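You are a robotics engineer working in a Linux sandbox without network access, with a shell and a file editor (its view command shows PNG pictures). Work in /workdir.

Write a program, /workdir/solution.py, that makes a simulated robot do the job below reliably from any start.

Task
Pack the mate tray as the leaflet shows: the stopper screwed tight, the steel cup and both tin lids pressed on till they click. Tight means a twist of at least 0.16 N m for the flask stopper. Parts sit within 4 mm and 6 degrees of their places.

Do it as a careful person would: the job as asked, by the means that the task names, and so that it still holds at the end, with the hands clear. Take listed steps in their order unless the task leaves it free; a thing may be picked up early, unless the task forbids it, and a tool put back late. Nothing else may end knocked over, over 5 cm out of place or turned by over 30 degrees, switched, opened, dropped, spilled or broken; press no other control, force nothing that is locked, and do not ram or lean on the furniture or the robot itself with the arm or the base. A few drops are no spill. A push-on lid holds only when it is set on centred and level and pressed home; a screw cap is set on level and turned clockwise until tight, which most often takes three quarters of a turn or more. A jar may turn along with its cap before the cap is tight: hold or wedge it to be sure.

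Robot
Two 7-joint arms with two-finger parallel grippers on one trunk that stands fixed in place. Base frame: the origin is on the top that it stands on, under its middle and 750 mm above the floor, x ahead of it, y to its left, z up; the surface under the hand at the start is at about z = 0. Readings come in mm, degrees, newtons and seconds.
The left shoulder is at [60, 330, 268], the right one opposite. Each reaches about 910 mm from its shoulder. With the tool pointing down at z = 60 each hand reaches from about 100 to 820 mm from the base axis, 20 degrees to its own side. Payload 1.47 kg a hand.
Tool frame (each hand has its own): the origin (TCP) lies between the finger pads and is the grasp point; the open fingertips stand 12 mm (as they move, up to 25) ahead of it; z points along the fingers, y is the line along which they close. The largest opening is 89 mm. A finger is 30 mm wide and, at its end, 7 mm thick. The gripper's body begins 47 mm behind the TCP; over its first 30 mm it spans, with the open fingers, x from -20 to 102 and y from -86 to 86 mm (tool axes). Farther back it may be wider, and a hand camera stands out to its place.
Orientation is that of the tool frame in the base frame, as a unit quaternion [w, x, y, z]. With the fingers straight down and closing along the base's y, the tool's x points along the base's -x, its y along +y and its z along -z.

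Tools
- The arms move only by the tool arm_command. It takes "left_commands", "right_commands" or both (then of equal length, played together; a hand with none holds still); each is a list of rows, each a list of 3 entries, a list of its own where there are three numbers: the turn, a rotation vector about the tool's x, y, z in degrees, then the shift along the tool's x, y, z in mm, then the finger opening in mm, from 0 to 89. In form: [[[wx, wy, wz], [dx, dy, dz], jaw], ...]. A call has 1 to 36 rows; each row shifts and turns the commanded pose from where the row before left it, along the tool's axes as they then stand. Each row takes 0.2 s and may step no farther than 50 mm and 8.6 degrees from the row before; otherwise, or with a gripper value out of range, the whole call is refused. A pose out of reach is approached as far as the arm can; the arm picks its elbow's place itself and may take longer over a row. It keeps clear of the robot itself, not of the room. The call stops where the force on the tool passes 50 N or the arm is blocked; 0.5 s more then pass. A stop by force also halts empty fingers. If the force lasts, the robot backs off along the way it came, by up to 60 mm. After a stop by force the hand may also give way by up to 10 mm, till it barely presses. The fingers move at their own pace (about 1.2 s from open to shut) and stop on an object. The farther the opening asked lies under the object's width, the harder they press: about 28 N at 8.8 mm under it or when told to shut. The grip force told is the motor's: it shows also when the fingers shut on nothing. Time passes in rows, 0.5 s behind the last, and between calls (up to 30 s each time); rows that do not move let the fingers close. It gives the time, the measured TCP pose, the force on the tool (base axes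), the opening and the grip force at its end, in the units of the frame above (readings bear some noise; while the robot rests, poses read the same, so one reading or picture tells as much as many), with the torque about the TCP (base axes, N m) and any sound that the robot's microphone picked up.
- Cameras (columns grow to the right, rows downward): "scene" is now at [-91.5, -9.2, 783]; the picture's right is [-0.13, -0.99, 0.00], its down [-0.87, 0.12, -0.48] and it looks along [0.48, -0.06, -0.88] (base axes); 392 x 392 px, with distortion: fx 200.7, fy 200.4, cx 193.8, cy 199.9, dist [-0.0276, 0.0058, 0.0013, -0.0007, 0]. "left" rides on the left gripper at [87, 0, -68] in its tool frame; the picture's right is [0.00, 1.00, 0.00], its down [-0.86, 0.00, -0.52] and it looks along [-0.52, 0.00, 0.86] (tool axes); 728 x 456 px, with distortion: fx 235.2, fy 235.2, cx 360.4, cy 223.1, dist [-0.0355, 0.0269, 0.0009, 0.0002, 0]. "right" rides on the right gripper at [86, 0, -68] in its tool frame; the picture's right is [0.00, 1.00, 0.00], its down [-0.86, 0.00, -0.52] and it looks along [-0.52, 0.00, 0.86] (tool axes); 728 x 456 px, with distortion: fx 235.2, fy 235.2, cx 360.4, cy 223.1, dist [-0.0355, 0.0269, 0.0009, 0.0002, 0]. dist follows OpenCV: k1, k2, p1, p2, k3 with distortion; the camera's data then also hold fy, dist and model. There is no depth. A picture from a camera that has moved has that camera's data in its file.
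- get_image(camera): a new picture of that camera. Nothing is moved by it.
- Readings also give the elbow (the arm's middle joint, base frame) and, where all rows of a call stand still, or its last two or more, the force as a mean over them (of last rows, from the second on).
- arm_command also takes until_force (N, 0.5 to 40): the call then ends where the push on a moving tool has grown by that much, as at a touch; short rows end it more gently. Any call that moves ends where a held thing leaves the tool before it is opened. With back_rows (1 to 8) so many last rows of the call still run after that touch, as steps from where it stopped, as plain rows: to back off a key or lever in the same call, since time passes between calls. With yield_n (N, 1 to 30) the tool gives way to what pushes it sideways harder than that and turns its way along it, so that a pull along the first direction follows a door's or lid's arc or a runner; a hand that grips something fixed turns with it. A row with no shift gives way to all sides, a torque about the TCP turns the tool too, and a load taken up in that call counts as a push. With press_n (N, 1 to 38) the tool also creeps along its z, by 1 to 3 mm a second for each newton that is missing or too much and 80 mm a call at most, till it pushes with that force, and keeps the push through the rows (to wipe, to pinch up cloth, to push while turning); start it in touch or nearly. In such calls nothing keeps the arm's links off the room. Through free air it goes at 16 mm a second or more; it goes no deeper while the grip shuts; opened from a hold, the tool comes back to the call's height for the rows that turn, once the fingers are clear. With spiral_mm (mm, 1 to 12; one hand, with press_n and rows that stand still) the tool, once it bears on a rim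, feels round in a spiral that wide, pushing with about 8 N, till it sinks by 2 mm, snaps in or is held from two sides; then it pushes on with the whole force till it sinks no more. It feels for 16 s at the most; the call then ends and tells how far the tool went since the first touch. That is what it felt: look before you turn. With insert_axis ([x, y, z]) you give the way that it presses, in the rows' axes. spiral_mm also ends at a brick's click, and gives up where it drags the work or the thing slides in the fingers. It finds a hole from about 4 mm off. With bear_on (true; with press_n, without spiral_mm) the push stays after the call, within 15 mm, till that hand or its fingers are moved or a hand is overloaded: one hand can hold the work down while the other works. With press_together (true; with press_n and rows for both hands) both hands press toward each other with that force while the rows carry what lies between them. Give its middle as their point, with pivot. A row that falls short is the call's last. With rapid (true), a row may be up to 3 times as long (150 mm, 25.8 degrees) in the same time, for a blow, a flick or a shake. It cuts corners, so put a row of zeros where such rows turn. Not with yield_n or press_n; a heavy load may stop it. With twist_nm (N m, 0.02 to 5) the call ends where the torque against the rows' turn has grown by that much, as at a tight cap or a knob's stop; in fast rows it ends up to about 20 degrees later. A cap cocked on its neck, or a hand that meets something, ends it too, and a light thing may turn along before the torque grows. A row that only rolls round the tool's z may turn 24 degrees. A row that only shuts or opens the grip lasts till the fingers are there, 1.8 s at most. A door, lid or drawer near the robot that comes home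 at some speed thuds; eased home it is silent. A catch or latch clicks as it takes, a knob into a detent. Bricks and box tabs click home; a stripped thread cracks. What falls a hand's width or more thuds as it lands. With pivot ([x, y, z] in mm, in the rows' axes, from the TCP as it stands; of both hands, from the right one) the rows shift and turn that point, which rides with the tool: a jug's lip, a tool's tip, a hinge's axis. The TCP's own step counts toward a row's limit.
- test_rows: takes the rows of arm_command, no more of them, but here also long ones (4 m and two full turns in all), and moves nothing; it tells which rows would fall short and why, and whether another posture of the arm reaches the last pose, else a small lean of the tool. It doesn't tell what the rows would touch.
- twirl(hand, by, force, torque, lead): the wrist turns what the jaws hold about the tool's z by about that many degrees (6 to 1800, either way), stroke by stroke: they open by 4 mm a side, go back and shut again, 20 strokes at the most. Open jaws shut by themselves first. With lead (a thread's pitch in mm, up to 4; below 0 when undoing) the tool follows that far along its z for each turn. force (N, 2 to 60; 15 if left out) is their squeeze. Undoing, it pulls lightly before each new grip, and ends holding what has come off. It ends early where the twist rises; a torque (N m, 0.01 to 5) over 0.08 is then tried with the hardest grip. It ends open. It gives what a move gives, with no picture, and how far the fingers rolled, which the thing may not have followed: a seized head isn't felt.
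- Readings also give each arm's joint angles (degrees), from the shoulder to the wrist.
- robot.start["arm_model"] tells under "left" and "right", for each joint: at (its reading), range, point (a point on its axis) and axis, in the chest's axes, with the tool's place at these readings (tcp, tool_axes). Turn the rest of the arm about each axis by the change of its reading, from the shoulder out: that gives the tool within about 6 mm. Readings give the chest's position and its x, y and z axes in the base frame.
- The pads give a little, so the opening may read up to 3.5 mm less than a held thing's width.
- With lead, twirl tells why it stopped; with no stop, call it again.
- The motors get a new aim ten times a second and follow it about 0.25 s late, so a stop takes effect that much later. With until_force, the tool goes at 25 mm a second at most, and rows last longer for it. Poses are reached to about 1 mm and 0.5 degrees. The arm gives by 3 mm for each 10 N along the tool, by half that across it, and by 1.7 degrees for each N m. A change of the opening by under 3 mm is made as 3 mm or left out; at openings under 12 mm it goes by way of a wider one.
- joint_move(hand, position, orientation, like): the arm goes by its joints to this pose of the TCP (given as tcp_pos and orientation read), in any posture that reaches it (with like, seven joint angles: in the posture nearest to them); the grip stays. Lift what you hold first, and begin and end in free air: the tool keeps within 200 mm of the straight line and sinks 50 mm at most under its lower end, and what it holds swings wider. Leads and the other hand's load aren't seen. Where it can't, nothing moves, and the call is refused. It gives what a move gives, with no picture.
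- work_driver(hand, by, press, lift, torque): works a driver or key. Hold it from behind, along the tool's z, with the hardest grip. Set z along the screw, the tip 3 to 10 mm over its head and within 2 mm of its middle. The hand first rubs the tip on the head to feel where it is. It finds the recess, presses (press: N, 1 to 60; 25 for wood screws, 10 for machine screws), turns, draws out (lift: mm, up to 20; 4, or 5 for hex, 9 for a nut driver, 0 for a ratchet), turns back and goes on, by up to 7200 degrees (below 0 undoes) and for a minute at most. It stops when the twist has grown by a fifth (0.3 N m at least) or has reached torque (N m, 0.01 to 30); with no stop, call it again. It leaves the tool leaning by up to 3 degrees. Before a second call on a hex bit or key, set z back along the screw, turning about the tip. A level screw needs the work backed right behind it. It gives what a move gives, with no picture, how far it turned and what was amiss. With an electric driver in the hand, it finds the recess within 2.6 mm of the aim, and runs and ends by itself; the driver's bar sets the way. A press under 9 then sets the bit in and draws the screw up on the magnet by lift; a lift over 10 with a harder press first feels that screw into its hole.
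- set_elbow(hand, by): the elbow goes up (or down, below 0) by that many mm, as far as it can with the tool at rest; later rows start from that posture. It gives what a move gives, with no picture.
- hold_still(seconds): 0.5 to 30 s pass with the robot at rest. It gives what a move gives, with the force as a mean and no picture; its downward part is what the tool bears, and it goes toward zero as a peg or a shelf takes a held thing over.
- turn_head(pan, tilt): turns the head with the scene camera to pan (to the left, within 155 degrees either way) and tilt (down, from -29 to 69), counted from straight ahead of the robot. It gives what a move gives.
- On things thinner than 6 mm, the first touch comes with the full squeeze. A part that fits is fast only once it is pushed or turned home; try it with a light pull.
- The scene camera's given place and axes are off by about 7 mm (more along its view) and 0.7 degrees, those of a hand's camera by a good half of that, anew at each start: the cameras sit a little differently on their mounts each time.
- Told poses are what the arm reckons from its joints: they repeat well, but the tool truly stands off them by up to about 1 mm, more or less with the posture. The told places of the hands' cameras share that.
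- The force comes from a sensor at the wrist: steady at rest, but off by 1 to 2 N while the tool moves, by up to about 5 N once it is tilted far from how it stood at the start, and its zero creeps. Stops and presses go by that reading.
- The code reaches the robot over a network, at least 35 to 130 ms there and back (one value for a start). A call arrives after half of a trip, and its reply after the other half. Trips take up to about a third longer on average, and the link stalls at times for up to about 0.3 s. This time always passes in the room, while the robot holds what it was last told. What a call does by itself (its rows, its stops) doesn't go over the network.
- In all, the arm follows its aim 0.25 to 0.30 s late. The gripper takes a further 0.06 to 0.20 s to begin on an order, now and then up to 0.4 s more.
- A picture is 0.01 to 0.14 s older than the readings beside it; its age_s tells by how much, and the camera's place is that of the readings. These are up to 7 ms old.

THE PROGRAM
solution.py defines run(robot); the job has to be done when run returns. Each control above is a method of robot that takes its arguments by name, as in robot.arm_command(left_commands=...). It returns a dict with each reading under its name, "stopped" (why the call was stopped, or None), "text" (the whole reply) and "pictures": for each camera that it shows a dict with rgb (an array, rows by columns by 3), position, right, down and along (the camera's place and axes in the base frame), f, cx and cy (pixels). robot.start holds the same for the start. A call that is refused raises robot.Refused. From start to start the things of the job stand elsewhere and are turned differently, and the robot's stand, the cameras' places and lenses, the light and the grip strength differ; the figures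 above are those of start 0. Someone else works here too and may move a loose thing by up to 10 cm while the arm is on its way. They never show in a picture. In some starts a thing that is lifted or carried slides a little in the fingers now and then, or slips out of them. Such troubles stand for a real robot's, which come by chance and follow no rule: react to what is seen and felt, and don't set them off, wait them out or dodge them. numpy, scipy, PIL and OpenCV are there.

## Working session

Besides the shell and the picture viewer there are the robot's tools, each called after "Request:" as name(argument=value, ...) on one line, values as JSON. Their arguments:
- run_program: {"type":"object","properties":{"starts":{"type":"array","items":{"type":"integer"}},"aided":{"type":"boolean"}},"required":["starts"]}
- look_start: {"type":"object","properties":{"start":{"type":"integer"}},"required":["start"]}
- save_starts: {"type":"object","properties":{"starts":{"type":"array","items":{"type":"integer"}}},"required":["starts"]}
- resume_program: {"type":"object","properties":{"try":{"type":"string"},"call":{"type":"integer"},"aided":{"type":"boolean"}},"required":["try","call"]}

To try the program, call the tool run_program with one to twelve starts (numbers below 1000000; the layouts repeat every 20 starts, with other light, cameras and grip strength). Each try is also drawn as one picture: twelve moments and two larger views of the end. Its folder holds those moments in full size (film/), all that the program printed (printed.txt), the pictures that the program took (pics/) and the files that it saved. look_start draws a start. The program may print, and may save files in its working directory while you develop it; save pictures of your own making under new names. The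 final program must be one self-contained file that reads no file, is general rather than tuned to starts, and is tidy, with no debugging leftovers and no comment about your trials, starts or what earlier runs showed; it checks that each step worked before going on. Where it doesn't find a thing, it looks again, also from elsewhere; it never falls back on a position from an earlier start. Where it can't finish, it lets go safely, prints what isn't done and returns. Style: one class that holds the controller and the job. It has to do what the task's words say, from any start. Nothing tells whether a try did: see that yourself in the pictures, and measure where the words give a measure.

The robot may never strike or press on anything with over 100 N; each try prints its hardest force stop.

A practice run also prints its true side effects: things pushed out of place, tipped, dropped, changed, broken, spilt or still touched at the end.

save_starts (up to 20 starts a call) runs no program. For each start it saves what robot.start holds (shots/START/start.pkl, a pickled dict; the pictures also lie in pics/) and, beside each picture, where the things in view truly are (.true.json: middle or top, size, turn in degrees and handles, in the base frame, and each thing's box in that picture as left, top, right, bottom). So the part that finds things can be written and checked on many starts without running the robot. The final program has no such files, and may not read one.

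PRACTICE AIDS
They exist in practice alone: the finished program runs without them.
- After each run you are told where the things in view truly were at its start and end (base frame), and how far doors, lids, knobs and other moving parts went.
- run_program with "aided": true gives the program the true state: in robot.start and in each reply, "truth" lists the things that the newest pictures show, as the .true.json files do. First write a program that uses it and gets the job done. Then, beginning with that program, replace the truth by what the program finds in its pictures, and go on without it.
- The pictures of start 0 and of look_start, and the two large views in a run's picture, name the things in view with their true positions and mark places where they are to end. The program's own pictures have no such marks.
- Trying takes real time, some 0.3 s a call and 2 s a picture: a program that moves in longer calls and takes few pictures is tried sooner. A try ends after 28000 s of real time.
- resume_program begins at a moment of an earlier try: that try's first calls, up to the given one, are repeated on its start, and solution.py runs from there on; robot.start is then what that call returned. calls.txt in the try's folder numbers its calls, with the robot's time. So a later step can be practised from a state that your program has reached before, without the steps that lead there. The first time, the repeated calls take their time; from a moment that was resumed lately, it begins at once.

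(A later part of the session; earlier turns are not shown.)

```bash
cd /workdir && ls && wc -l src/* && cat src/1_geometry.py src/2_things.py
```

```text
dev
pics
runs
shots
solution.py
src
start0
tools
v
  171 src/1_geometry.py
  258 src/2_things.py
  110 src/3_arms.py
  148 src/4_seeing.py
  192 src/5_finding.py
  603 src/6_robot.py
  402 src/7_job.py
 1884 total
"""Packs the mate tray as its leaflet shows.

The parts are found by their colours and measured by fitting their edges in the
hand cameras' pictures. Lengths are in mm and angles in degrees; a pose is a
4 x 4 matrix, and a part's origin lies in the middle of its foot.
"""
from functools import lru_cache
from types import SimpleNamespace as Record

import cv2
import numpy as np
from scipy.optimize import least_squares
from scipy.spatial.transform import Rotation


# ---------------------------------------------------------------- geometry

def pose(x=0.0, y=0.0, z=0.0, rx=0.0, ry=0.0, rz=0.0):
    """The pose with this shift and this rotation vector."""
    matrix = np.eye(4)
    matrix[:3, :3] = cv2.Rodrigues(np.radians([rx, ry, rz], dtype=float))[0]
    matrix[:3, 3] = x, y, z
    return matrix


def apply(matrix, points):
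    return np.asarray(points, float) @ matrix[:3, :3].T + matrix[:3, 3]


def inverse(matrix):
    return np.linalg.inv(matrix)


def turn_of(matrix):
    return Rotation.from_matrix(matrix[:3, :3]).as_rotvec(degrees=True)


def yaw_of(matrix):
    return np.degrees(np.arctan2(matrix[1, 0], matrix[0, 0]))


def lean_of(matrix):
    return np.degrees(np.arccos(np.clip(matrix[2, 2], -1, 1)))


def wrap(angle, period=360.0):
    return (angle + period / 2) % period - period / 2


def gap_between(first, second):
    """The level distance between two poses."""
    return np.linalg.norm(first[:2, 3] - second[:2, 3])


def box(x0, x1, y0, y1, z0, z1):
    """A solid is: whether it is round, its middle, and its half sizes."""
    return [0, (x0 + x1) / 2, (y0 + y1) / 2, (z0 + z1) / 2,
            abs(x1 - x0) / 2, abs(y1 - y0) / 2, abs(z1 - z0) / 2]


def drum(radius, z0, z1):
    return [1, 0, 0, (z0 + z1) / 2, radius, radius, (z1 - z0) / 2]


def dot(first, second):
    return np.einsum("...i,...i", first, second)


def distance_to(solids, points):
    """The signed distance from each point to the nearest of the solids."""
    offset = np.abs(points.T[:, None] - solids.T[1:4, :, None])
    over, is_round = offset - solids.T[4:7, :, None], solids[:, 0] > 0
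    over[0, is_round] = np.hypot(*offset[:2, is_round]) - solids[is_round, 4:5]
    over[1, is_round] = -1e3
    return (np.linalg.norm(np.maximum(over, 0), axis=0) + np.minimum(over.max(0), 0)).min(0)


def hidden_by(solids, eye, points, grow):
    """Which sight lines from the eye to the points pass through the solids."""
    start, half = (eye - solids[:, 1:4]).T[..., None], solids.T[4:7, :, None] + grow
    ray = (points - eye + 1e-9).T.copy()[:, None]
    first, second = (-half - start) / ray, (half - start) / ray
    enter, leave = np.minimum(first, second).max(0), np.maximum(first, second).min(0)
    square = (ray[:2] ** 2).sum(0)
    nearest = -(start[:2] * ray[:2]).sum(0) / square
    chord = nearest ** 2 - ((start[:2] ** 2).sum(0) - half[0] ** 2) / square
    chord = np.where(solids[:, :1] > 0, np.sqrt(np.maximum(chord, 0)), np.inf)
    enter, leave = np.maximum(enter, nearest - chord), np.minimum(leave, nearest + chord)
    return ((enter < leave) & (enter < 1) & (leave > 0)).any(0)


def skin_of(solids, pitch):
    """Points all over the solids' surfaces."""
    points = []
    for is_round, *numbers in solids:
        middle, half = np.array(numbers[:3]), np.array(numbers[3:])
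        axes = [np.linspace(-1, 1, int(np.ceil(2 * h / pitch)) + 1) for h in half]
        unit = np.stack(np.meshgrid(*axes), -1).reshape(-1, 3)
        unit = unit[np.abs(unit).max(1) > 0.999]
        if is_round:
            radius = np.maximum(np.hypot(unit[:, 0], unit[:, 1]), 1e-9)
            unit[:, :2] *= (np.abs(unit[:, :2]).max(1) / radius)[:, None]
        points.append(middle + unit * half)
    return np.vstack(points)


def line(start, end, pitch=3.0):
    """An edge is a list of points, each with the edge's direction there."""
    start, end = np.array(start, float), np.array(end, float)
    length = np.linalg.norm(end - start)
    count = max(int(length / pitch), 1)
    points = start + np.outer((np.arange(count) + 0.5) / count, end - start)
    return np.c_[points, np.tile((end - start) / length, (count, 1))]


def loop(*corners):
    return np.vstack([line(a, b) for a, b in zip(corners, corners[1:] + corners[:1])])


def frame(x0, x1, y0, y1, z):
    return loop((x0, y0, z), (x1, y0, z), (x1, y1, z), (x0, y1, z))


def ring(radius, z, x=0.0, y=0.0):
    angle = np.linspace(0, 2 * np.pi, max(int(2.2 * radius), 20), endpoint=False)
    cos, sin, zero = np.cos(angle), np.sin(angle), 0 * angle
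    return np.c_[x + radius * cos, y + radius * sin, z + zero, -sin, cos, zero]


def patch(radius, z0, z1, first, last):
    """The outline of a label on a drum, between two angles."""
    rim = [(radius * np.cos(angle), radius * np.sin(angle)) for angle in np.radians(np.linspace(first, last, 14))]
    return loop(*[(x, y, z0) for x, y in rim], *[(x, y, z1) for x, y in reversed(rim)])


def flank_edges(flank, eye):
    """The two outlines of a drum's flank (radius, lowest z, highest z), as seen from the eye."""
    radius, low, high = flank
    share = radius / max(np.hypot(eye[0], eye[1]), 1e-6)
    if share > 0.97:
        return []
    angles = np.arctan2(eye[1], eye[0]) + np.arccos(share) * np.array([-1, 1])
    return [line((x, y, low), (x, y, high)) for x, y in zip(radius * np.cos(angles), radius * np.sin(angles))]


def belly_edges(belly, eye):
    """The outline of an ellipsoid (radius, half height, middle, lowest z, highest z), as seen from the eye."""
    radius, half, middle, low, high = belly
    stretch = np.array([radius, radius, half])
    toward = (eye - (0, 0, middle)) / stretch
    distance = np.linalg.norm(toward)
    circle = ring(radius, 0) @ np.kron(np.eye(2), np.linalg.svd([toward])[2][::-1])
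    points = (circle[:, :3] / radius * np.sqrt(1 - distance ** -2) + toward / distance ** 2) * stretch + (0, 0, middle)
    return [np.c_[points, circle[:, 3:] * stretch / radius][(points[:, 2] > low) & (points[:, 2] < high)]]


def project(lens, camera, points):
    """The pixels at which a camera at this pose shows the points."""
    local = camera[:3, :3].T @ points.reshape(-1, 3).T - (camera[:3, 3] @ camera[:3, :3])[:, None]
    x, y = np.clip(local[:2] / np.maximum(local[2], 1e-3), -9, 9).reshape(2, *points.shape[:-1])
    fx, fy, cx, cy, k1, k2, p1, p2, k3 = lens
    square = x * x + y * y
    gain = 1 + square * (k1 + square * (k2 + square * k3))
    return np.stack([fx * (x * gain + 2 * p1 * x * y + p2 * (square + 2 * x * x)) + cx,
                     fy * (y * gain + p1 * (square + 2 * y * y) + 2 * p2 * x * y) + cy], -1)


def sample(image, pixels):
    """The image's values at a two-dimensional array of pixels; zero outside of it."""
    return cv2.remap(image, np.clip(pixels, -9, 9999).astype(np.float32), None, cv2.INTER_LINEAR)


# ---------------------------------------------------------------- the things

def shape(solids, edges=(), flanks=(), spots=None, repeat=0, pitch=12.0, **more):
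    """A thing's model.

    solids: what it takes up; edges, flanks: the lines that a picture shows of it;
    spots: for each of its colours, points that show it; repeat: the turn after
    which it looks the same, 0 for a round thing.
    """
    solids = np.array(solids, float)
    low, high = (solids[:, 1:4] - solids[:, 4:]).min(0), (solids[:, 1:4] + solids[:, 4:]).max(0)
    return Record(solids=solids, skin=skin_of(solids, pitch), low=low, high=high, middle=(low + high) / 2,
                  edges=list(edges), flanks=flanks, repeat=repeat,
                  spots={colour: np.vstack(points) for colour, points in (spots or {}).items()}, **more)


def dots(radius, z, up=1.0, out=0.0, count=8, x=0.0):
    """A circle of spots; each is a point and the way that it faces."""
    angle = np.linspace(0, 2 * np.pi, count, endpoint=False)
    cos, sin, one = np.cos(angle), np.sin(angle), np.ones(count)
    return np.c_[x + radius * cos, radius * sin, z * one, out * cos, out * sin, up * one]


def girdle(radius, *heights, count=8, x=0.0):
    return np.vstack([dots(radius, z, 0, 1, count, x) for z in heights])


def grid(xs, ys, z, facing=(0, 0, 1)):
    return np.array([(x, y, z, *facing) for x in xs for y in ys], float)


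def fence(x, y, z, up=0.0):
    """Spots that face outward from the four sides of a rectangle."""
    shares = np.array([-0.8, 0, 0.8])
    return np.vstack([spots for side in (-1, 1) for spots in (grid([side * x], shares * y, z, (side, 0, up)),
                                                              grid(shares * x, [side * y], z, (0, side, up)))])


def ground(radius):
    return [dots(radius + 10, 0, 0.3, 1, 12)]


def tray_shape():
    return shape(
        [box(-88, 88, -72, 72, 0, 8), box(-88, -78, -72, 72, 0, 44), box(46, 88, -72, 72, 0, 44),
         box(-88, 88, -72, -62, 0, 44), box(-88, 88, 62, 72, 0, 44)],
        [frame(-87.9, 87.9, -71.9, 71.9, 44), frame(-78, 46, -62, 62, 44),
         ring(6.7, 44, 73, 32), ring(6.7, 44, 73, -32)],
        spots={"cherry": [grid((-82, 82), (-66, 0, 66), 44), grid((-40, 0, 40), (-66, 66), 44), fence(88, 72, 10)],
               "table": [fence(98, 82, 0, 0.3)]}, repeat=360)


def divider_shape(colour, notched, grip_x):
    faces = [loop((-66, y, 2), (-66, y, 41), (-61, y, 46), (61, y, 46), (66, y, 41), (66, y, 2),
                  (64, y, 0), (-64, y, 0)) for y in (-2, 2)]
    notch = [line((x, y, 23), (x, y, notched), 1.5) for x in (-2.4, 2.4) for y in (-2, 2)]
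    ends = [line((side * x, -1.6, z), (side * x, 1.6, z), 0.5) for x, z in ((61, 46), (66, 41), (66, 2))
            for side in (-1, 1)]
    return shape([box(-66, 66, -2, 2, 0, 41), box(-61, 61, -2, 2, 0, 46)], faces + notch + ends,
                 spots={colour: [grid((-60, -36, -12, 12, 36, 60), [2 * side], z, (0, side, 0))
                                 for side in (-1, 1) for z in (5, 23, 40)]},
                 repeat=180, width=4, grip=(grip_x, 53), jaw=22, pinches=[(46, x) for x in (-51, -40, 40, 51)])


def tin_shape(colour, filling):
    labels = girdle(28.6, 54, 66, count=24)
    return shape([drum(28.5, 0, 78), drum(25.5, 78, 87)],
                 [ring(25.5, 87.3), ring(23.55, 87.7), ring(28.6, 77.8), ring(28.6, 0.4),
                  patch(28.6, 51.3, 68.6, 37, 143), patch(28.6, 51.3, 68.6, -143, -37)],
                 [(28.5, 2, 77)],
                 {colour: [girdle(28.5, 4, 24, 46, 74), dots(20, 0, -1), labels[np.abs(labels[:, 4]) < 0.55]],
                  filling: [dots(12, 86, 1, 0, 5)], "label": [labels[np.abs(labels[:, 4]) > 0.65]],
                  "table": ground(28.5)},
                 repeat=180, width=57, grip=(0, 80), jaw=80, pinches=[(57, 30)])


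def lid_shape(colour):
    return shape([drum(28.4, 0, 12), drum(8, 12, 26)],
                 [ring(28.3, 11.7), ring(7.9, 25.1), ring(28.3, 0.2)],
                 spots={colour: [dots(23, 12, count=12), dots(4, 26, count=3), dots(23, 2, -1, count=12)],
                        "table": ground(28.4)},
                 width=16, grip=(0, 40), jaw=40, pinches=[(57, -2)])


def leaflet_shape():
    face = [grid(xs, [-96 + 0.577 * z], z, (0, -0.87, 0.5))
            for xs, z in (((-200, -130, -60, 0, 60, 130, 200), 7), ((-203, -90, 10, 203), 50), ((-203, 203), 110))]
    beside = [grid((-200, -130, -60, 0, 60, 130, 200), [-108], 0),
              *(grid([222 * side], (-90, -50), 0, (side, -1, 0.3)) for side in (-1, 1))]
    return shape([box(-210, 210, -96 + 0.577 * z, 96, 0, z + 22) for z in range(0, 265, 22)],
                 spots={"white": face, "table": beside}, repeat=360)


def parked_arm_shape(side):
    return shape([box(-50, 50, 0, 110 * side, 215, 430), box(-65, 60, -50, 50, 300, 650),
                  box(-40, 110, -100, 100, 490, 650), box(100, 560, -90, 90, 320, 700)], repeat=360, pitch=30)


SHAPES = {
    "tray": tray_shape(),
    "pale divider": divider_shape("pale", 46, 0),
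    "blue divider": divider_shape("blue", 0, -23),
    "gourd": shape([drum(20.5, 0, 10), drum(25, 10, 58), drum(27.5, 18, 52), drum(29, 28, 42), drum(24, 58, 75)],
                   [ring(24, 75.7), ring(20.3, 75.3), ring(24.1, 62.3)],
                   [(28.8, 49.5, 32.3, 2, 60)],
                   {"orange": [girdle(25, 14), girdle(28.8, 32), girdle(26.5, 50), dots(12, 0, -1)],
                    "black": [dots(12, 75, count=5)], "table": ground(29)},
                   width=48, grip=(0, 81), jaw=76, pinches=[(58, 30)]),
    "sugar tin": tin_shape("red", "white"),
    "yerba tin": tin_shape("green", "leaf"),
    "sugar lid": lid_shape("red"),
    "yerba lid": lid_shape("green"),
    "flask": shape([drum(29, 0, 129), drum(24, 129, 152)],
                   [ring(24, 151.8), ring(29.1, 128), ring(29.1, 1), ring(15.4, 150.2)],
                   [(29, 3, 127)],
                   {"teal": [girdle(29, 5, 45, 85, 123), dots(20, 0, -1)],
                    "white": [dots(19.5, 152)], "table": ground(29)},
                   width=58, grip=(0, 132), jaw=82, pinches=[(58, 35), (58, 62), (58, 95)]),
    "stopper": shape([drum(14.3, 0, 12), drum(18.6, 12, 27.5)],
                     [ring(18.6, 26.6), ring(8.1, 28.4), ring(14.3, 0.5), ring(18.6, 12.5)],
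                     spots={"black": [dots(14, 27), girdle(18.6, 20)], "red": [dots(3, 28, count=4)],
                            "table": ground(18.6)},
                     width=38, grip=(0, 38), jaw=62, pinches=[(29, -4)]),
    "cup": shape([drum(27.2, 0, 34)], [ring(26.7, 35)], [(27.1, 1, 33)],
                 {"steel": [dots(22, 35, count=12), dots(9, 35, count=4), dots(22, 0, -1, count=12)],
                  "table": ground(27.2)},
                 width=55, grip=(0, 36), jaw=80, pinches=[(55, -3)]),
    "brush": shape([drum(6, 0, 41), drum(1.5, 41, 72), drum(6.2, 72, 128)],
                   [ring(6.4, 126.6), ring(6.4, 74), ring(6.2, 39.4), ring(5.9, 2)],
                   [(6.5, 74, 126), (6, 2, 40)],
                   {"yellow": [girdle(3, 78, 93, 108, 123, count=4)], "steel": [girdle(3, 6, 20, 34, count=4)]},
                   width=13, grip=(0, 112), jaw=36, pinches=[(12, 5), (12, 26), (12, 42), (13, 87), (13, 115)]),
    "straw": shape([drum(5.8, 0, 41), drum(3.5, 41, 140), drum(6, 102, 120), box(-4, 4, -8, 3, 140, 159)],
                   [ring(5.7, 119.3), ring(5.6, 102), ring(5.6, 39.6), ring(5.5, 1)],
                   [(5.8, 103, 119), (3.25, 42, 101), (3.4, 121, 132), (5.6, 1, 39)],
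                   {"brass": [girdle(3, 106, 116, count=4)],
                    "steel": [girdle(3, 6, 20, 34, count=4), girdle(1, 55, 72, 90, count=4)]},
                   repeat=360, width=12, grip=(0, 120), jaw=36, pinches=[(12, 5), (12, 26), (12, 42), (7, 66), (12, 111)]),
    "block": shape([box(-50, 50, -25, 25, 0, 40)], [frame(-50, 50, -25, 25, 40)],
                   spots={"cherry": [grid((-44, -8, 8, 44), (-19, 19), 40), fence(50, 25, 10)],
                          "table": [fence(60, 35, 0, 0.3)]}, repeat=360),
    "stand": shape([box(-55, 55, -34, 34, 0, 6)]
                   + [box(-55, 55, y - 3.1, y + 3.1, 0, 17) for y in (-26, -14, 14, 26)],
                   [frame(-55, 55, y - 3.1, y + 3.1, 17) for y in (-26, -14, 14, 26)]
                   + [frame(-55, 55, -34, 34, z) for z in (0.5, 6)],
                   spots={"shaded": [grid((-48, -16, 16, 48), (-28, 0, 28), 12)], "table": [fence(66, 45, 0, 0.3)]},
                   repeat=360),
    "leaflet": leaflet_shape(),
    "carton": shape([box(-65, 65, -30, 30, 0, 105)],
                    spots={"carton": [grid((-58, -20, 20, 58), (-23, 23), 105), fence(65, 30, 12), fence(65, 30, 92)],
                           "table": [fence(75, 40, 0, 0.3)]}, repeat=180),
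    "mast": shape([drum(52, 0, 60), box(-70, 25, -25, 25, 0, 130), box(-110, 5, -20, 20, 0, 600)],
                  repeat=360),
    "left base": shape([drum(64, 0, 12), drum(50, 0, 330), box(-85, 0, -22, 22, 0, 60)], repeat=360),
    "left arm": parked_arm_shape(-1),
    "right arm": parked_arm_shape(1),
    "wall": shape([box(-900, 900, 0, 20, 0, 600)], repeat=360, pitch=300),
}
SHAPES["right base"] = SHAPES["left base"]

# The leaflet's steps: each part, what takes it, its place there, and how deep it goes in.
STEPS = {
    "pale divider": ("tray", pose(-16, 0, 8), 36),
    "blue divider": ("tray", pose(-16, 0, 8, rz=90), 46),
    "gourd": ("tray", pose(-48, -32, 8), 46),
    "sugar tin": ("tray", pose(16, -32, 8), 46),
    "yerba tin": ("tray", pose(16, 32, 8), 46),
    "sugar lid": ("sugar tin", pose(z=78), 10),
    "yerba lid": ("yerba tin", pose(z=78), 10),
    "flask": ("tray", pose(-48, 32, 8), 46),
    "stopper": ("flask", pose(z=140), 12),
    "cup": ("flask", pose(z=137), 32),
    "brush": ("tray", pose(73, 32, 8), 36),
    "straw": ("tray", pose(73, -32, 8), 36),
}

# The parts that can't stand alone, and their places in their holders.
HOLDERS = {
    "pale divider": ("stand", pose(0, -20, 6), 11),
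    "blue divider": ("stand", pose(0, 20, 6), 11),
    "brush": ("block", pose(27, 0, 6), 34),
    "straw": ("block", pose(-27, 0, 6), 34),
}

# What is to be found on the table; large things come first, so that they aren't taken for small ones.
LOOSE = ("leaflet", "tray", "carton", "flask", "sugar tin", "yerba tin", "gourd", "block", "stand",
         "sugar lid", "yerba lid", "stopper", "cup")

# How far over its place a part may come to rest before it is fastened.
SEATED = {"sugar lid": 6, "yerba lid": 6, "stopper": 10.5, "cup": 8}

# For fallen parts: how the tool may be tilted, and how far its fingertips may reach past the part's middle.
FLAT_BITES = (0, 24), (0, 12), (0, 5)
ROUND_BITES = (0, 12), (0, 3.5), (-15, 12), (15, 12), (-30, 12), (30, 12)


def finger_reach(opening):
    """How far the fingertips stand ahead of the TCP."""
    return np.interp(opening, (0, 16, 38, 57, 70, 80, 89), (25, 25.3, 24, 21.5, 18.5, 15.3, 12))


@lru_cache(maxsize=None)
def gripper_shape(opening):
    """Fingers, links, body and camera in the tool's frame; the camera comes last."""
    tip, half = finger_reach(opening), opening / 2
    elbow_y, elbow_z = np.interp(opening, (0, 57, 89), (52, 77, 87)), np.interp(opening, (0, 57, 89), (-36, -52, -68))
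    solids = []
    for side in (-1, 1):
        solids += [box(-15.5, 15.5, side * half, side * (half + 7), tip - 42, tip),
                   box(-9, 9, side * half, side * (half + 14), tip - 42, tip - 8),
                   box(-15, 15, side * half, side * (half + 19), tip - 58, tip - 38),
                   box(-8, 8, side * half, side * (half + elbow_y + 19) / 2, tip - 60, (tip - 38 + elbow_z) / 2 + 3),
                   box(-8, 8, side * half, side * elbow_y, elbow_z - 20, elbow_z + 6)]
    return shape(solids + [box(-22, 22, -54, 54, -80, -47), box(-38, 38, -54, 54, -200, -80),
                           box(-60, -30, -22, 22, -122, -76), box(30, 104, -23, 23, -125, -60)], repeat=360)


def room_around(model, place, others, most=30.0):
    """The least distance from a shape to the other (shape, pose) pairs; below zero where they overlap."""
    skin = apply(place, model.skin)
    for other, where in others:
        local = apply(inverse(where), skin)
        if np.maximum(local.min(0) - other.high, other.low - local.max(0)).max() < most:
            most = min(most, distance_to(other.solids, local).min(),
                       distance_to(model.solids, apply(inverse(place) @ where, other.skin)).min())
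    return most


def grips_of(name, tilt):
    """The tool's poses for holding a part from above, in the part's frame."""
    model = SHAPES[name]
    tip, (x, z) = finger_reach(model.width), model.grip
    return [pose(rz=yaw) @ pose(x, 0, z - tip + abs(tilt) / 10, ry=tilt) @ DOWN
            @ pose(np.clip(tilt / 3, -9, 9), 0, -tip) for yaw in range(0, 360, 180 if "divider" in name else 15)]


def righted(name, place):
    """A part's pose once it is gripped from above: the fingers stand a leaning divider up."""
    if "divider" not in name or lean_of(place) > 35:
        return place
    return place @ pose(z=42, rx=-np.degrees(np.arctan2(place[2, 1], place[2, 2]))) @ pose(z=-42)


def pinches_of(name, place):
    """The tool's poses for picking up a part that has fallen over, in the part's frame, each with the width there."""
    flat = "divider" in name
    axis = place[:3, 0 if flat else 2]
    for width, along in SHAPES[name].pinches:
        point = apply(place, (along, 0, 23) if flat else (0, 0, along))
        for turn in range(0, 360, 180 if abs(axis[2]) < 0.98 else 15):
            level = pose(rz=np.degrees(np.arctan2(axis[1], axis[0])) + turn)
            span = np.abs(level[:3, 1] @ place[:3, 1:3]) @ (4, width) if flat else width
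            for tilt, depth in FLAT_BITES if flat else ROUND_BITES:
                tool = pose(*point) @ level @ pose(ry=tilt) @ DOWN
                bite = min((point[2] - 0.2 - 15.5 * abs(tool[2, 0])) / -tool[2, 2], depth)
                if bite > 0:
                    yield inverse(place) @ tool @ pose(z=bite - finger_reach(span)), span
```

```bash
cd /workdir && cat src/3_arms.py src/4_seeing.py
```

```text
# ---------------------------------------------------------------- the arms

DOWN = pose(ry=180)
OTHER = {"left": "right", "right": "left"}


def pose_from(position, axes):
    matrix = pose(*position)
    left, _, right = np.linalg.svd(np.transpose(axes))
    matrix[:3, :3] = left @ right
    return matrix


def arm_of(start, hand):
    model = start["arm_model"][hand]
    chest = pose_from(start["chest position"], start["chest axes"])
    axes = np.array(model["axis"])
    return Record(chest=chest, tool=pose_from(model["tcp"], model["tool_axes"]),
                  points=np.array(model["point"]), axes=axes / np.linalg.norm(axes, axis=1)[:, None],
                  at=np.array(model["at"]), base=apply(chest, model["point"][0]) * (1, 1, 0),
                  side=1 if hand == "right" else -1)


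def posture(arm, angles):
    """The tool's pose, and the joints' points and axes, at these joint angles."""
    carried, points, axes = arm.chest, [], []
    for point, axis, change in zip(arm.points, arm.axes, angles - arm.at):
        points.append(apply(carried, point))
        axes.append(carried[:3, :3] @ axis)
        turn = pose(0, 0, 0, *(axis * change))
        turn[:3, 3] = point - turn[:3, :3] @ point
        carried = carried @ turn
    return carried @ arm.tool, np.array(points), np.array(axes)


def bearing_of(arm, target):
    """The direction from the arm's base to a pose."""
    x, y, _ = target[:3, 3] - arm.base
    return np.degrees(np.arctan2(y, x))


def around(arm, bearing, radius, height, turn=180.0):
    """A downward tool pose around the arm's base; a turn of 180 has the camera outward."""
    return pose(*arm.base, rz=bearing) @ pose(radius, 0, height, rz=turn) @ DOWN


def angles_for(arm, target, spare=0.0):
    """The joint angles that reach a pose with the elbow up, or None."""
    bearing, free = bearing_of(arm, target), [0, 1, 3, 4, 5, 6]
    yaw = np.degrees(np.arctan2(-target[0, 1], target[1, 1]))
    angles = np.array([arm.side * bearing, 0, 0, 110, 0, 70, arm.side * (bearing - yaw) - 165])
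    for _ in range(25):
        tool, points, axes = posture(arm, angles)
        error = np.r_[target[:3, 3] - tool[:3, 3], 200 * np.radians(turn_of(target @ inverse(tool)))]
        if np.linalg.norm(error) < 0.2:
            angles[6] = wrap(angles[6])
            low, high = (-165, -105, -90, 40, -130, -80, -170), (165, 105, 90, 179, 130, 168, 170)
            return angles if np.all((angles - spare > low) & (angles + spare < high)) else None
        slope = np.vstack([np.cross(axes, tool[:3, 3] - points).T, 200 * axes.T])[:, free]
        step = np.degrees(np.linalg.solve(slope.T @ slope + 20 * np.eye(6), slope.T @ error))
        angles[free] += step * min(1, 25 / np.abs(step).max())
    return None


def links_of(arm, angles):
    """Points along the middle of the upper arm, the forearm and the wrist."""
    points = posture(arm, angles)[1]
    return np.vstack([np.linspace(points[a], points[b], 6) for a, b in ((1, 3), (3, 4), (4, 6))])


def rows_between(start, goal, jaw, step, turn_step=8.0):
    """The rows that carry the tool straight from one pose to another."""
    turn, shift = turn_of(inverse(start) @ goal), goal[:3, 3] - start[:3, 3]
    count = int(np.ceil(max(np.linalg.norm(shift) / step, np.linalg.norm(turn) / turn_step, 1)))
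    return [[(turn / count).tolist(),
             ((start @ pose(0, 0, 0, *(turn * index / count)))[:3, :3].T @ shift / count).tolist(), jaw]
            for index in range(count)]


def raised(matrix, by):
    return pose(z=by) @ matrix


def at_height(matrix, height):
    return raised(matrix, height - matrix[2, 3])


def upright(matrix, pivot):
    """The pose, tipped about the pivot till its z points up."""
    axis = np.cross(matrix[:3, 2], (0, 0, 1))
    turn = axis / max(np.linalg.norm(axis), 1e-9) * lean_of(matrix)
    return pose(*pivot, *turn) @ pose(*-pivot) @ matrix


def give_of(arm, angles):
    """How far the tool is pushed from its aim by each newton from below."""
    tool, points, axes = posture(arm, angles)
    levers = np.cross(axes, tool[:3, 3] - points)[:4]
    return levers.T @ (levers[:, 2] * (0.9e-6, 1.1e-6, 1.0e-6, 1.5e-6)) + (0, 0, 0.25)


def meeting(side, first, second, roll):
    """The pose of a part in the air at which two grips on it come from the two arms; side is the first one's."""
    across = side * (first[:3, 2] - second[:3, 2])
    ahead = np.cross(across, 0.01 * first[:3, 0] - first[:3, 2] - second[:3, 2])
    axes = np.array([ahead, across, np.cross(ahead, across)])
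    turn = pose_from((0, 0, 0), (axes / np.linalg.norm(axes, axis=1)[:, None]).T)
    return pose(380, 0, 320, ry=roll) @ turn @ pose(*-(first[:3, 3] + second[:3, 3]) / 2)


# ---------------------------------------------------------------- measuring by edges

MOUNT_LEEWAY = (2.0, 2.0, 5.0, 0.6, 0.6, 0.6)


def view_of(picture, hand, screens):
    """A picture with its camera; screens are the (shape, pose) of the robot's parts in front of it."""
    told = pose_from(picture["position"], [picture["right"], picture["down"], picture["along"]])
    image = cv2.GaussianBlur(picture["rgb"].astype(np.float32), (0, 0), 0.7)
    across, down = (cv2.Sobel(image, -1, *order) / 8 for order in ((1, 0), (0, 1)))
    slopes = np.dstack([(across * across).sum(2), (across * down).sum(2), (down * down).sum(2)])
    return Record(hand=hand, told=told, camera=told, image=image, slopes=slopes, screens=screens,
                  lens=(picture["f"], picture["fy"], picture["cx"], picture["cy"], *picture["dist"]))


def in_picture(view, pixels):
    height, width = view.image.shape[:2]
    return ((pixels > 5) & (pixels < (width - 6, 0.88 * height))).all(-1)


def in_sight(view, points, places, own=None):
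    """Which points the picture shows, with neither the robot nor a thing in front of them."""
    eye = view.camera[:3, 3]
    seen = in_picture(view, project(view.lens, view.camera, points))
    screens = [(solids, place, 2.0) for solids, place in view.screens]
    screens += [(SHAPES[name].solids, place, -0.8 if name == own else 1.5) for name, place in places.items()]
    for solids, place, grow in screens:
        if seen.any():
            back = inverse(place)
            seen[seen] = ~hidden_by(solids, apply(back, eye), apply(back, points[seen]), grow)
    return seen


def edges_seen(view, name, places):
    """A thing's edges that a picture shows, in the base frame."""
    model, place = SHAPES[name], places[name]
    eye = apply(inverse(place), view.camera[:3, 3])
    outlines = belly_edges if name == "gourd" else flank_edges
    edges = np.vstack(model.edges + [edge for flank in model.flanks for edge in outlines(flank, eye)])
    if "divider" in name:
        for side in (-8, 8):  # a face that is only grazed shows no edges of its own
            edges = edges[~hidden_by(model.solids, eye + (0, side, 0), edges[:, :3], -0.1)]
    edges = np.c_[apply(place, edges[:, :3]), edges[:, 3:] @ place[:3, :3].T]
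    return edges[in_sight(view, edges[:, :3], places, name)]


def trace(view, points, directions):
    """The pixels of edge points, and the edge's direction in the picture."""
    pixels = project(view.lens, view.camera, points)
    along = project(view.lens, view.camera, points + 0.5 * directions) - pixels
    return pixels, along / (np.linalg.norm(along, axis=-1, keepdims=True) + 1e-9)


def lattice(spans, pitches):
    """All shifts and turns within the spans, at these pitches."""
    steps = [np.arange(-(span // pitch), span // pitch + 1) * pitch for span, pitch in zip(spans, pitches)]
    return np.stack(np.meshgrid(*steps), -1).reshape(-1, 6)


def best_shift(views, name, places, pivot, shifts):
    """A thing's pose after that one of the shifts with which its edges best cover those in the pictures."""
    moves = pivot @ np.array([pose(*shift) for shift in shifts]) @ inverse(pivot)
    scores = -0.1 * np.linalg.norm(shifts, axis=1)
    for view in views:
        edges = edges_seen(view, name, places)
        if len(edges):
            edges = edges[::len(edges) // 150 + 1]
            turns = moves[:, :3, :3].transpose(0, 2, 1)
            pixels, along = trace(view, edges[:, :3] @ turns + moves[:, None, :3, 3], edges[:, 3:] @ turns)
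            xx, xy, yy = np.moveaxis(sample(view.slopes, pixels), -1, 0)
            u, v = np.moveaxis(along, -1, 0)
            lengthwise = np.maximum(xx * u * u + 2 * xy * u * v + yy * v * v, 0)
            crosswise = np.sqrt(np.maximum(xx + yy - lengthwise, 0))
            scores += np.maximum((crosswise - 2 * np.sqrt(lengthwise)) / (crosswise + 10), 0).sum(1)
    return moves[scores.argmax()] @ places[name]


def match_edges(view, edges, reach):
    """Where the picture has the edges: each point's offset, whether there is an edge, and how
    the offset changes as the point moves. Offsets are in pixels, or near the camera in 0.7 mm."""
    pixels, along = trace(view, edges[:, :3], edges[:, 3:])
    unit = np.maximum(0.7 * view.lens[0] / apply(inverse(view.camera), edges[:, :3])[:, 2:], 1)
    normal = along[:, ::-1] * (-1, 1) * unit
    steps = np.arange(-reach - 0.5, reach + 0.51, 0.25)
    probes = pixels[:, None] + steps[:, None] * normal[:, None]
    strip = sum(sample(view.image, probes + side * along[:, None]) for side in (-1, 0, 1)) / 3
    contrast = np.linalg.norm(strip[:, 4:] - strip[:, :-4], axis=2)
    peak, top = contrast.argmax(1), contrast.max(1)
    near = np.abs(np.arange(contrast.shape[1]) - peak[:, None]) <= np.minimum(
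        np.minimum(peak, contrast.shape[1] - 1 - peak), 4)[:, None]
    weights = np.maximum(contrast - 0.8 * top[:, None], 0) * near + 1e-9
    offsets = weights @ steps[2:-2] / weights.sum(1)
    found = (peak > 0) & (peak < contrast.shape[1] - 1) & (top > 5)
    gains = np.stack([((project(view.lens, view.camera, edges[:, :3] + 0.1 * axis) - pixels) * normal).sum(1)
                      for axis in np.eye(3)], 1) / (0.1 * unit ** 2)
    return offsets, found, gains


def leverage(pivot, points, gains):
    """How the offsets change with a shift and a turn about the pivot's axes."""
    local = gains @ pivot[:3, :3]
    return np.c_[local, np.radians(np.cross(apply(inverse(pivot), points), local))]


def fit_edges(views, places, loose, reaches=(2.5, 2, 1.5, 1.5), mounts=None):
    """Moves things in `places` till their edges lie on those in the pictures.

    loose gives for each of them a pivot and how far it may be off about the pivot's
    axes. With mounts, the cameras' seats on the hands are fitted too. Returns for each
    thing how many edge points are in sight and what share of them the pictures confirm.
    """
    keys = list(loose) + list(mounts or ())
    leeway = np.concatenate([loose[key][1] if key in loose else MOUNT_LEEWAY for key in keys]) + 1e-4
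    columns = {key: slice(6 * index, 6 * index + 6) for index, key in enumerate(keys)}
    total = np.zeros(len(leeway))
    for reach in reaches:
        slopes, offsets, weights = [np.zeros((0, len(total)))], [np.zeros(0)], [np.zeros(0)]
        counts = {name: np.zeros(2) for name in loose}
        for view in views:
            for name, (pivot, _) in loose.items():
                edges = edges_seen(view, name, places)
                if len(edges) < 6:
                    continue
                offset, found, gains = match_edges(view, edges, reach)
                counts[name] += len(edges), (found & (np.abs(offset) < 0.8)).sum()
                slope = np.zeros((len(edges), len(total)))
                slope[:, columns[name]] = leverage(pivot, edges[:, :3], gains)
                if view.hand in columns:
                    slope[:, columns[view.hand]] = -leverage(view.camera, edges[:, :3], gains)
                slopes.append(slope[found])
                offsets.append(offset[found])
                weights.append(np.full(found.sum(), 8 * min(1, 60 / len(edges))))
        slopes, offsets, weights = np.vstack(slopes), np.concatenate(offsets), np.concatenate(weights)
        step = np.zeros(len(total))
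        for scale in (reach, reach / 2, reach / 4, reach / 4):
            weighted = slopes.T * (weights / (1 + ((offsets - slopes @ step) / scale) ** 2))
            step = np.linalg.solve(weighted @ slopes + np.diag(leeway ** -2.0),
                                   weighted @ offsets - total / leeway ** 2)
        total += step
        for name, (pivot, _) in loose.items():
            places[name] = pivot @ pose(*step[columns[name]]) @ inverse(pivot) @ places[name]
        for hand in mounts or ():
            mounts[hand] = mounts[hand] @ pose(*step[columns[hand]])
            for view in views:
                view.camera = view.told @ mounts[view.hand]
    return {name: (seen, confirmed / max(seen, 1)) for name, (seen, confirmed) in counts.items()}
```

```bash
cd /workdir && cat src/5_finding.py
```

```text
# ---------------------------------------------------------------- finding by colours

# Each colour's middle and spread, in the terms of tints_of.
COLOURS = {
    "table": ((0.0, 0.0, -0.28), (0.025, 0.03, 0.19)),
    "black": ((-0.1, 0.15, -1.3), (0.08, 0.12, 0.55)),
    "blue": ((-0.26, 0.4, -0.8), (0.09, 0.11, 0.45)),
    "brass": ((0.16, -0.7, -0.5), (0.12, 0.22, 0.45)),
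    "carton": ((0.25, -0.33, -0.4), (0.05, 0.06, 0.4)),
    "cherry": ((0.29, 0.0, -0.5), (0.09, 0.13, 0.45)),
    "green": ((-0.52, -0.25, -0.5), (0.14, 0.14, 0.45)),
    "label": ((-0.08, 0.11, 0.1), (0.09, 0.09, 0.4)),
    "leaf": ((-0.2, -0.2, -0.25), (0.04, 0.05, 0.3)),
    "orange": ((0.24, -0.33, -0.7), (0.06, 0.1, 0.35)),
    "pale": ((0.04, -0.1, 0.0), (0.05, 0.09, 0.5)),
    "red": ((0.7, 0.12, -0.4), (0.14, 0.14, 0.45)),
    "shaded": ((0.25, 0.02, -1.05), (0.13, 0.15, 0.4)),
    "steel": ((-0.15, 0.24, 0.15), (0.05, 0.07, 0.4)),
    "teal": ((-0.56, 0.24, -0.5), (0.16, 0.09, 0.4)),
    "white": ((-0.16, 0.23, 0.35), (0.04, 0.05, 0.25)),
    "yellow": ((0.11, -0.88, -0.3), (0.07, 0.22, 0.4)),
}
WHOLE_TABLE = (-60, -720), (720, 720)


def area_around(place, reach):
    return np.add(place[:2, 3], [[-reach], [reach]])


def table_colour(views):
    """The table's colour in one camera's pictures."""
    points = np.array([(x, y, 0.0) for x in range(120, 481, 15) for y in range(-390, 391, 15)])
    return np.median(np.vstack([sample(view.image, project(view.lens, view.camera, points)[None])[0]
                                [in_sight(view, points, {})] for view in views]), axis=0)


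def tints_of(image, table):
    """A picture's red and blue against its green, and its brightness, all measured from the table's nearby."""
    tints = cv2.transform(np.log((image + 6) / (table + 6)), np.array([[1, -1, 0], [0, -1, 1], [1 / 3] * 3]))
    coarse, around = tints[4::8, 4::8], 0
    for _ in range(3):
        bare = colour_map(coarse - around, "table")[..., None]
        sums = cv2.GaussianBlur(np.dstack([coarse * bare, bare]), (0, 0), 8)
        around = sums[..., :3] / (sums[..., 3:] + 0.01)
    return tints - cv2.resize(around, image.shape[1::-1])


def colour_map(tints, colour):
    """How much each pixel is of that colour, from 0 to 1."""
    middle, spread = np.float32(COLOURS[colour])
    misfit = cv2.transform(tints, np.c_[np.diag(1 / spread), -middle / spread])
    share = 1 / (1 + cv2.pow(dot(misfit, misfit) / 7, 3))
    return share if colour in ("table", "label") else share * (1 - colour_map(tints, "table"))


def clear_map(view, places):
    """Which pixels show neither the robot nor one of these things."""
    height, width = view.image.shape[:2]
    fx, fy, cx, cy, *distortion = view.lens
    pixels = np.stack(np.meshgrid(np.arange(2.0, width, 4), np.arange(2.0, height, 4)), -1)
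    rays = cv2.undistortPoints(pixels.reshape(-1, 1, 2), np.array([[fx, 0, cx], [0, fy, cy], [0, 0, 1]]),
                               np.array(distortion))[:, 0]
    rays = np.c_[rays, np.ones(len(rays))] @ view.camera[:3, :3].T
    ends = view.camera[:3, 3] + rays * (view.camera[2, 3] / np.maximum(-rays[:, 2:], 0.1))
    return cv2.resize(np.float32(in_sight(view, ends, places)).reshape(pixels.shape[:2]), (width, height))


def likeness(views, maps, spots, poses):
    """How well the pictures show each colour at its spots, for a thing at each of the poses."""
    shares, counts = [], []
    for colour, local in spots.items():
        points = local[:, :3] @ poses[:, :3, :3].transpose(0, 2, 1) + poses[:, None, :3, 3]
        facings = local[:, 3:] @ poses[:, :3, :3].transpose(0, 2, 1)
        sums = np.zeros((len(poses), 2))
        for view, pixels in zip(views, maps[colour]):
            rays = view.camera[:3, 3] - points
            distance = np.sqrt(dot(rays, rays))
            weights = np.maximum(dot(rays, facings) / distance, 0) * np.minimum(400 / distance, 1) ** 2
            sums += (weights[:, None] @ sample(pixels, project(view.lens, view.camera, points)))[:, 0]
        matching, seen = sums.T / (60 * len(local))
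        shares.append((matching + 0.2) / (seen + 1) + 0.03)
        counts.append(seen / (seen + 1) + 1e-3 if counts else np.ones(len(poses)))
    return np.exp(np.average(np.log(shares), axis=0, weights=counts))


def freedom_of(name, fallen):
    """How far a thing may be shifted and turned for each mm that its outline moves."""
    model = SHAPES[name]
    if fallen:
        return np.r_[1, 1, 1, np.full(3, 60 / np.linalg.norm(model.high - model.middle))]
    return np.r_[1, 1, 0, 0, 0, 60 / np.linalg.norm(model.high[:2]) if model.repeat else 0]


def scatter(poses, pivot, shifts):
    """The poses, each shifted and turned about a point of the thing."""
    moved = poses.copy()
    moved[:, :3, :3] = Rotation.from_rotvec(shifts[:, 3:], degrees=True).as_matrix() @ poses[:, :3, :3]
    moved[:, :3, 3] += shifts[:, :3] + (poses - moved)[:, :3, :3] @ pivot
    return moved


def guesses(name, area, fallen, random, count=1000):
    """Random poses in the area: upright, or anyhow but mostly flat on some side."""
    poses = np.tile(np.eye(4), (count, 1, 1))
    poses[:, :2, 3] = random.uniform(*area, (count, 2))
    if fallen:
        tips = Rotation.from_rotvec(random.normal(0, 0.7, (count, 3)) * random.random((count, 1)) ** 3)
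        poses[:, :3, :3] = (tips * Rotation.create_group("O")[random.integers(24, size=count)]).as_matrix()
    if fallen or SHAPES[name].repeat:
        turns = Rotation.from_rotvec(np.outer(random.uniform(-np.pi, np.pi, count), (0, 0, 1)))
        poses[:, :3, :3] = turns.as_matrix() @ poses[:, :3, :3]
    return poses


def height_map(places):
    """The tops of the things, at 2 mm a pixel; rows run along y."""
    heights = np.zeros((1000, 1000), np.float32)
    outlines = [apply(place, skin_of([solid], 12)) for name, place in places.items() if SHAPES[name].spots
                for solid in SHAPES[name].solids]
    for points in sorted(outlines, key=lambda each: each[:, 2].max()):
        cv2.fillConvexPoly(heights, cv2.convexHull(np.int32(points[:, :2] / 2 + 500.5)), float(points[:, 2].max()))
    return cv2.erode(heights, None)


def drop(name, poses, heights):
    """Lowers a part at each of the poses till it touches something; tells how likely it is to stay like that."""
    model = SHAPES[name]
    points = model.skin @ poses[:, :3, :3].transpose(0, 2, 1) + poses[:, None, :3, 3]
    poses[:, 2, 3] += (sample(heights, points[..., :2] / 2 + 500) - points[..., 2]).max(1)
    return np.exp(((model.high - model.middle).min() - np.ptp(points[..., 2], axis=1) / 2) / 150)


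def resting(name, place, others):
    """How well a part at this pose rests on the table or on the other things, from 0 to 1."""
    gap = apply(place, SHAPES[name].skin)[:, 2].min()
    if gap > 0:
        things = [(SHAPES[other], where) for other, where in others.items()]
        gap = max(room_around(SHAPES[name], place, things, gap), 0)
    return 1 / (1 + (gap / 5) ** 4)


def distinct(name, poses, scores, count):
    """The best of the poses that are clearly different from each other."""
    model = SHAPES[name]
    probes = np.array([(0, 0, 0), (0, 0, model.high[2]), (model.high[0] if model.repeat else 0, 0, 0)])
    points = probes @ poses[:, :3, :3].transpose(0, 2, 1) + poses[:, None, :3, 3]
    if model.repeat == 180:
        points[:, 2] = np.abs(points[:, 2] - points[:, 0])
    left, chosen = np.argsort(-scores)[:3000], []
    while len(left) and len(chosen) < count:
        chosen.append(left[0])
        apart = (points[left] - points[left[0]]).reshape(len(left), -1)
        left = left[dot(apart, apart) > 30 ** 2]
    return poses[chosen], scores[chosen]


def search(views, tables, name, spots, area, known, heights=None):
    """The poses in the area at which the pictures best show a thing's colours, with their scores.

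    With a map of heights, the thing may have fallen on them anyhow.
    """
    def rate(poses):
        return (drop(name, poses, heights) if fallen else 1) * likeness(views, maps, spots, poses)

    random, maps, fallen = np.random.default_rng(len(views)), {colour: [] for colour in spots}, heights is not None
    for view in views:
        tints, clear = tints_of(view.image, tables[view.hand]), 255 * clear_map(view, known)
        for colour in spots:
            maps[colour].append(np.uint8(np.dstack([colour_map(tints, colour) * clear, clear])))
    count = (2 + int(np.prod(np.diff(area, axis=0)) / 40000)) * (5 if fallen else 1)
    batches = [guesses(name, area, fallen, random) for _ in range(count)]
    scores = np.concatenate([rate(poses) for poses in batches])
    poses, scores = distinct(name, np.vstack(batches), scores, 100)
    for spread, count in ((12, 50), (9, 25), (6, 12), (4, 8), (3, 6), (2, 4), (1, 4)):
        shifts = random.normal(0, spread, (len(poses), 3000 // max(len(poses), 20), 6)) * freedom_of(name, fallen)
        shifts[:, 0] = 0
        poses = scatter(poses.repeat(shifts.shape[1], 0), SHAPES[name].middle, shifts.reshape(-1, 6))
        poses, scores = distinct(name, poses, rate(poses), count + 4 * fallen)
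    return poses, likeness(views, maps, spots, poses)


def refine(views, name, places, fallen):
    """Moves a thing that was found by its colours onto its edges; tells what share of them is confirmed."""
    random, freedom = np.random.default_rng(0), freedom_of(name, fallen)
    for spread in (4, 3, 2, 1.5, 1):
        pivot = pose(*apply(places[name], SHAPES[name].middle))
        places[name] = best_shift(views, name, places, pivot,
                                  np.vstack([np.zeros(6), random.normal(0, spread, (300, 6))]) * freedom)
    seen, share = fit_edges(views, places, {name: (pivot, 2 * freedom)})[name]
    return share * min(seen / 60, 1)
```

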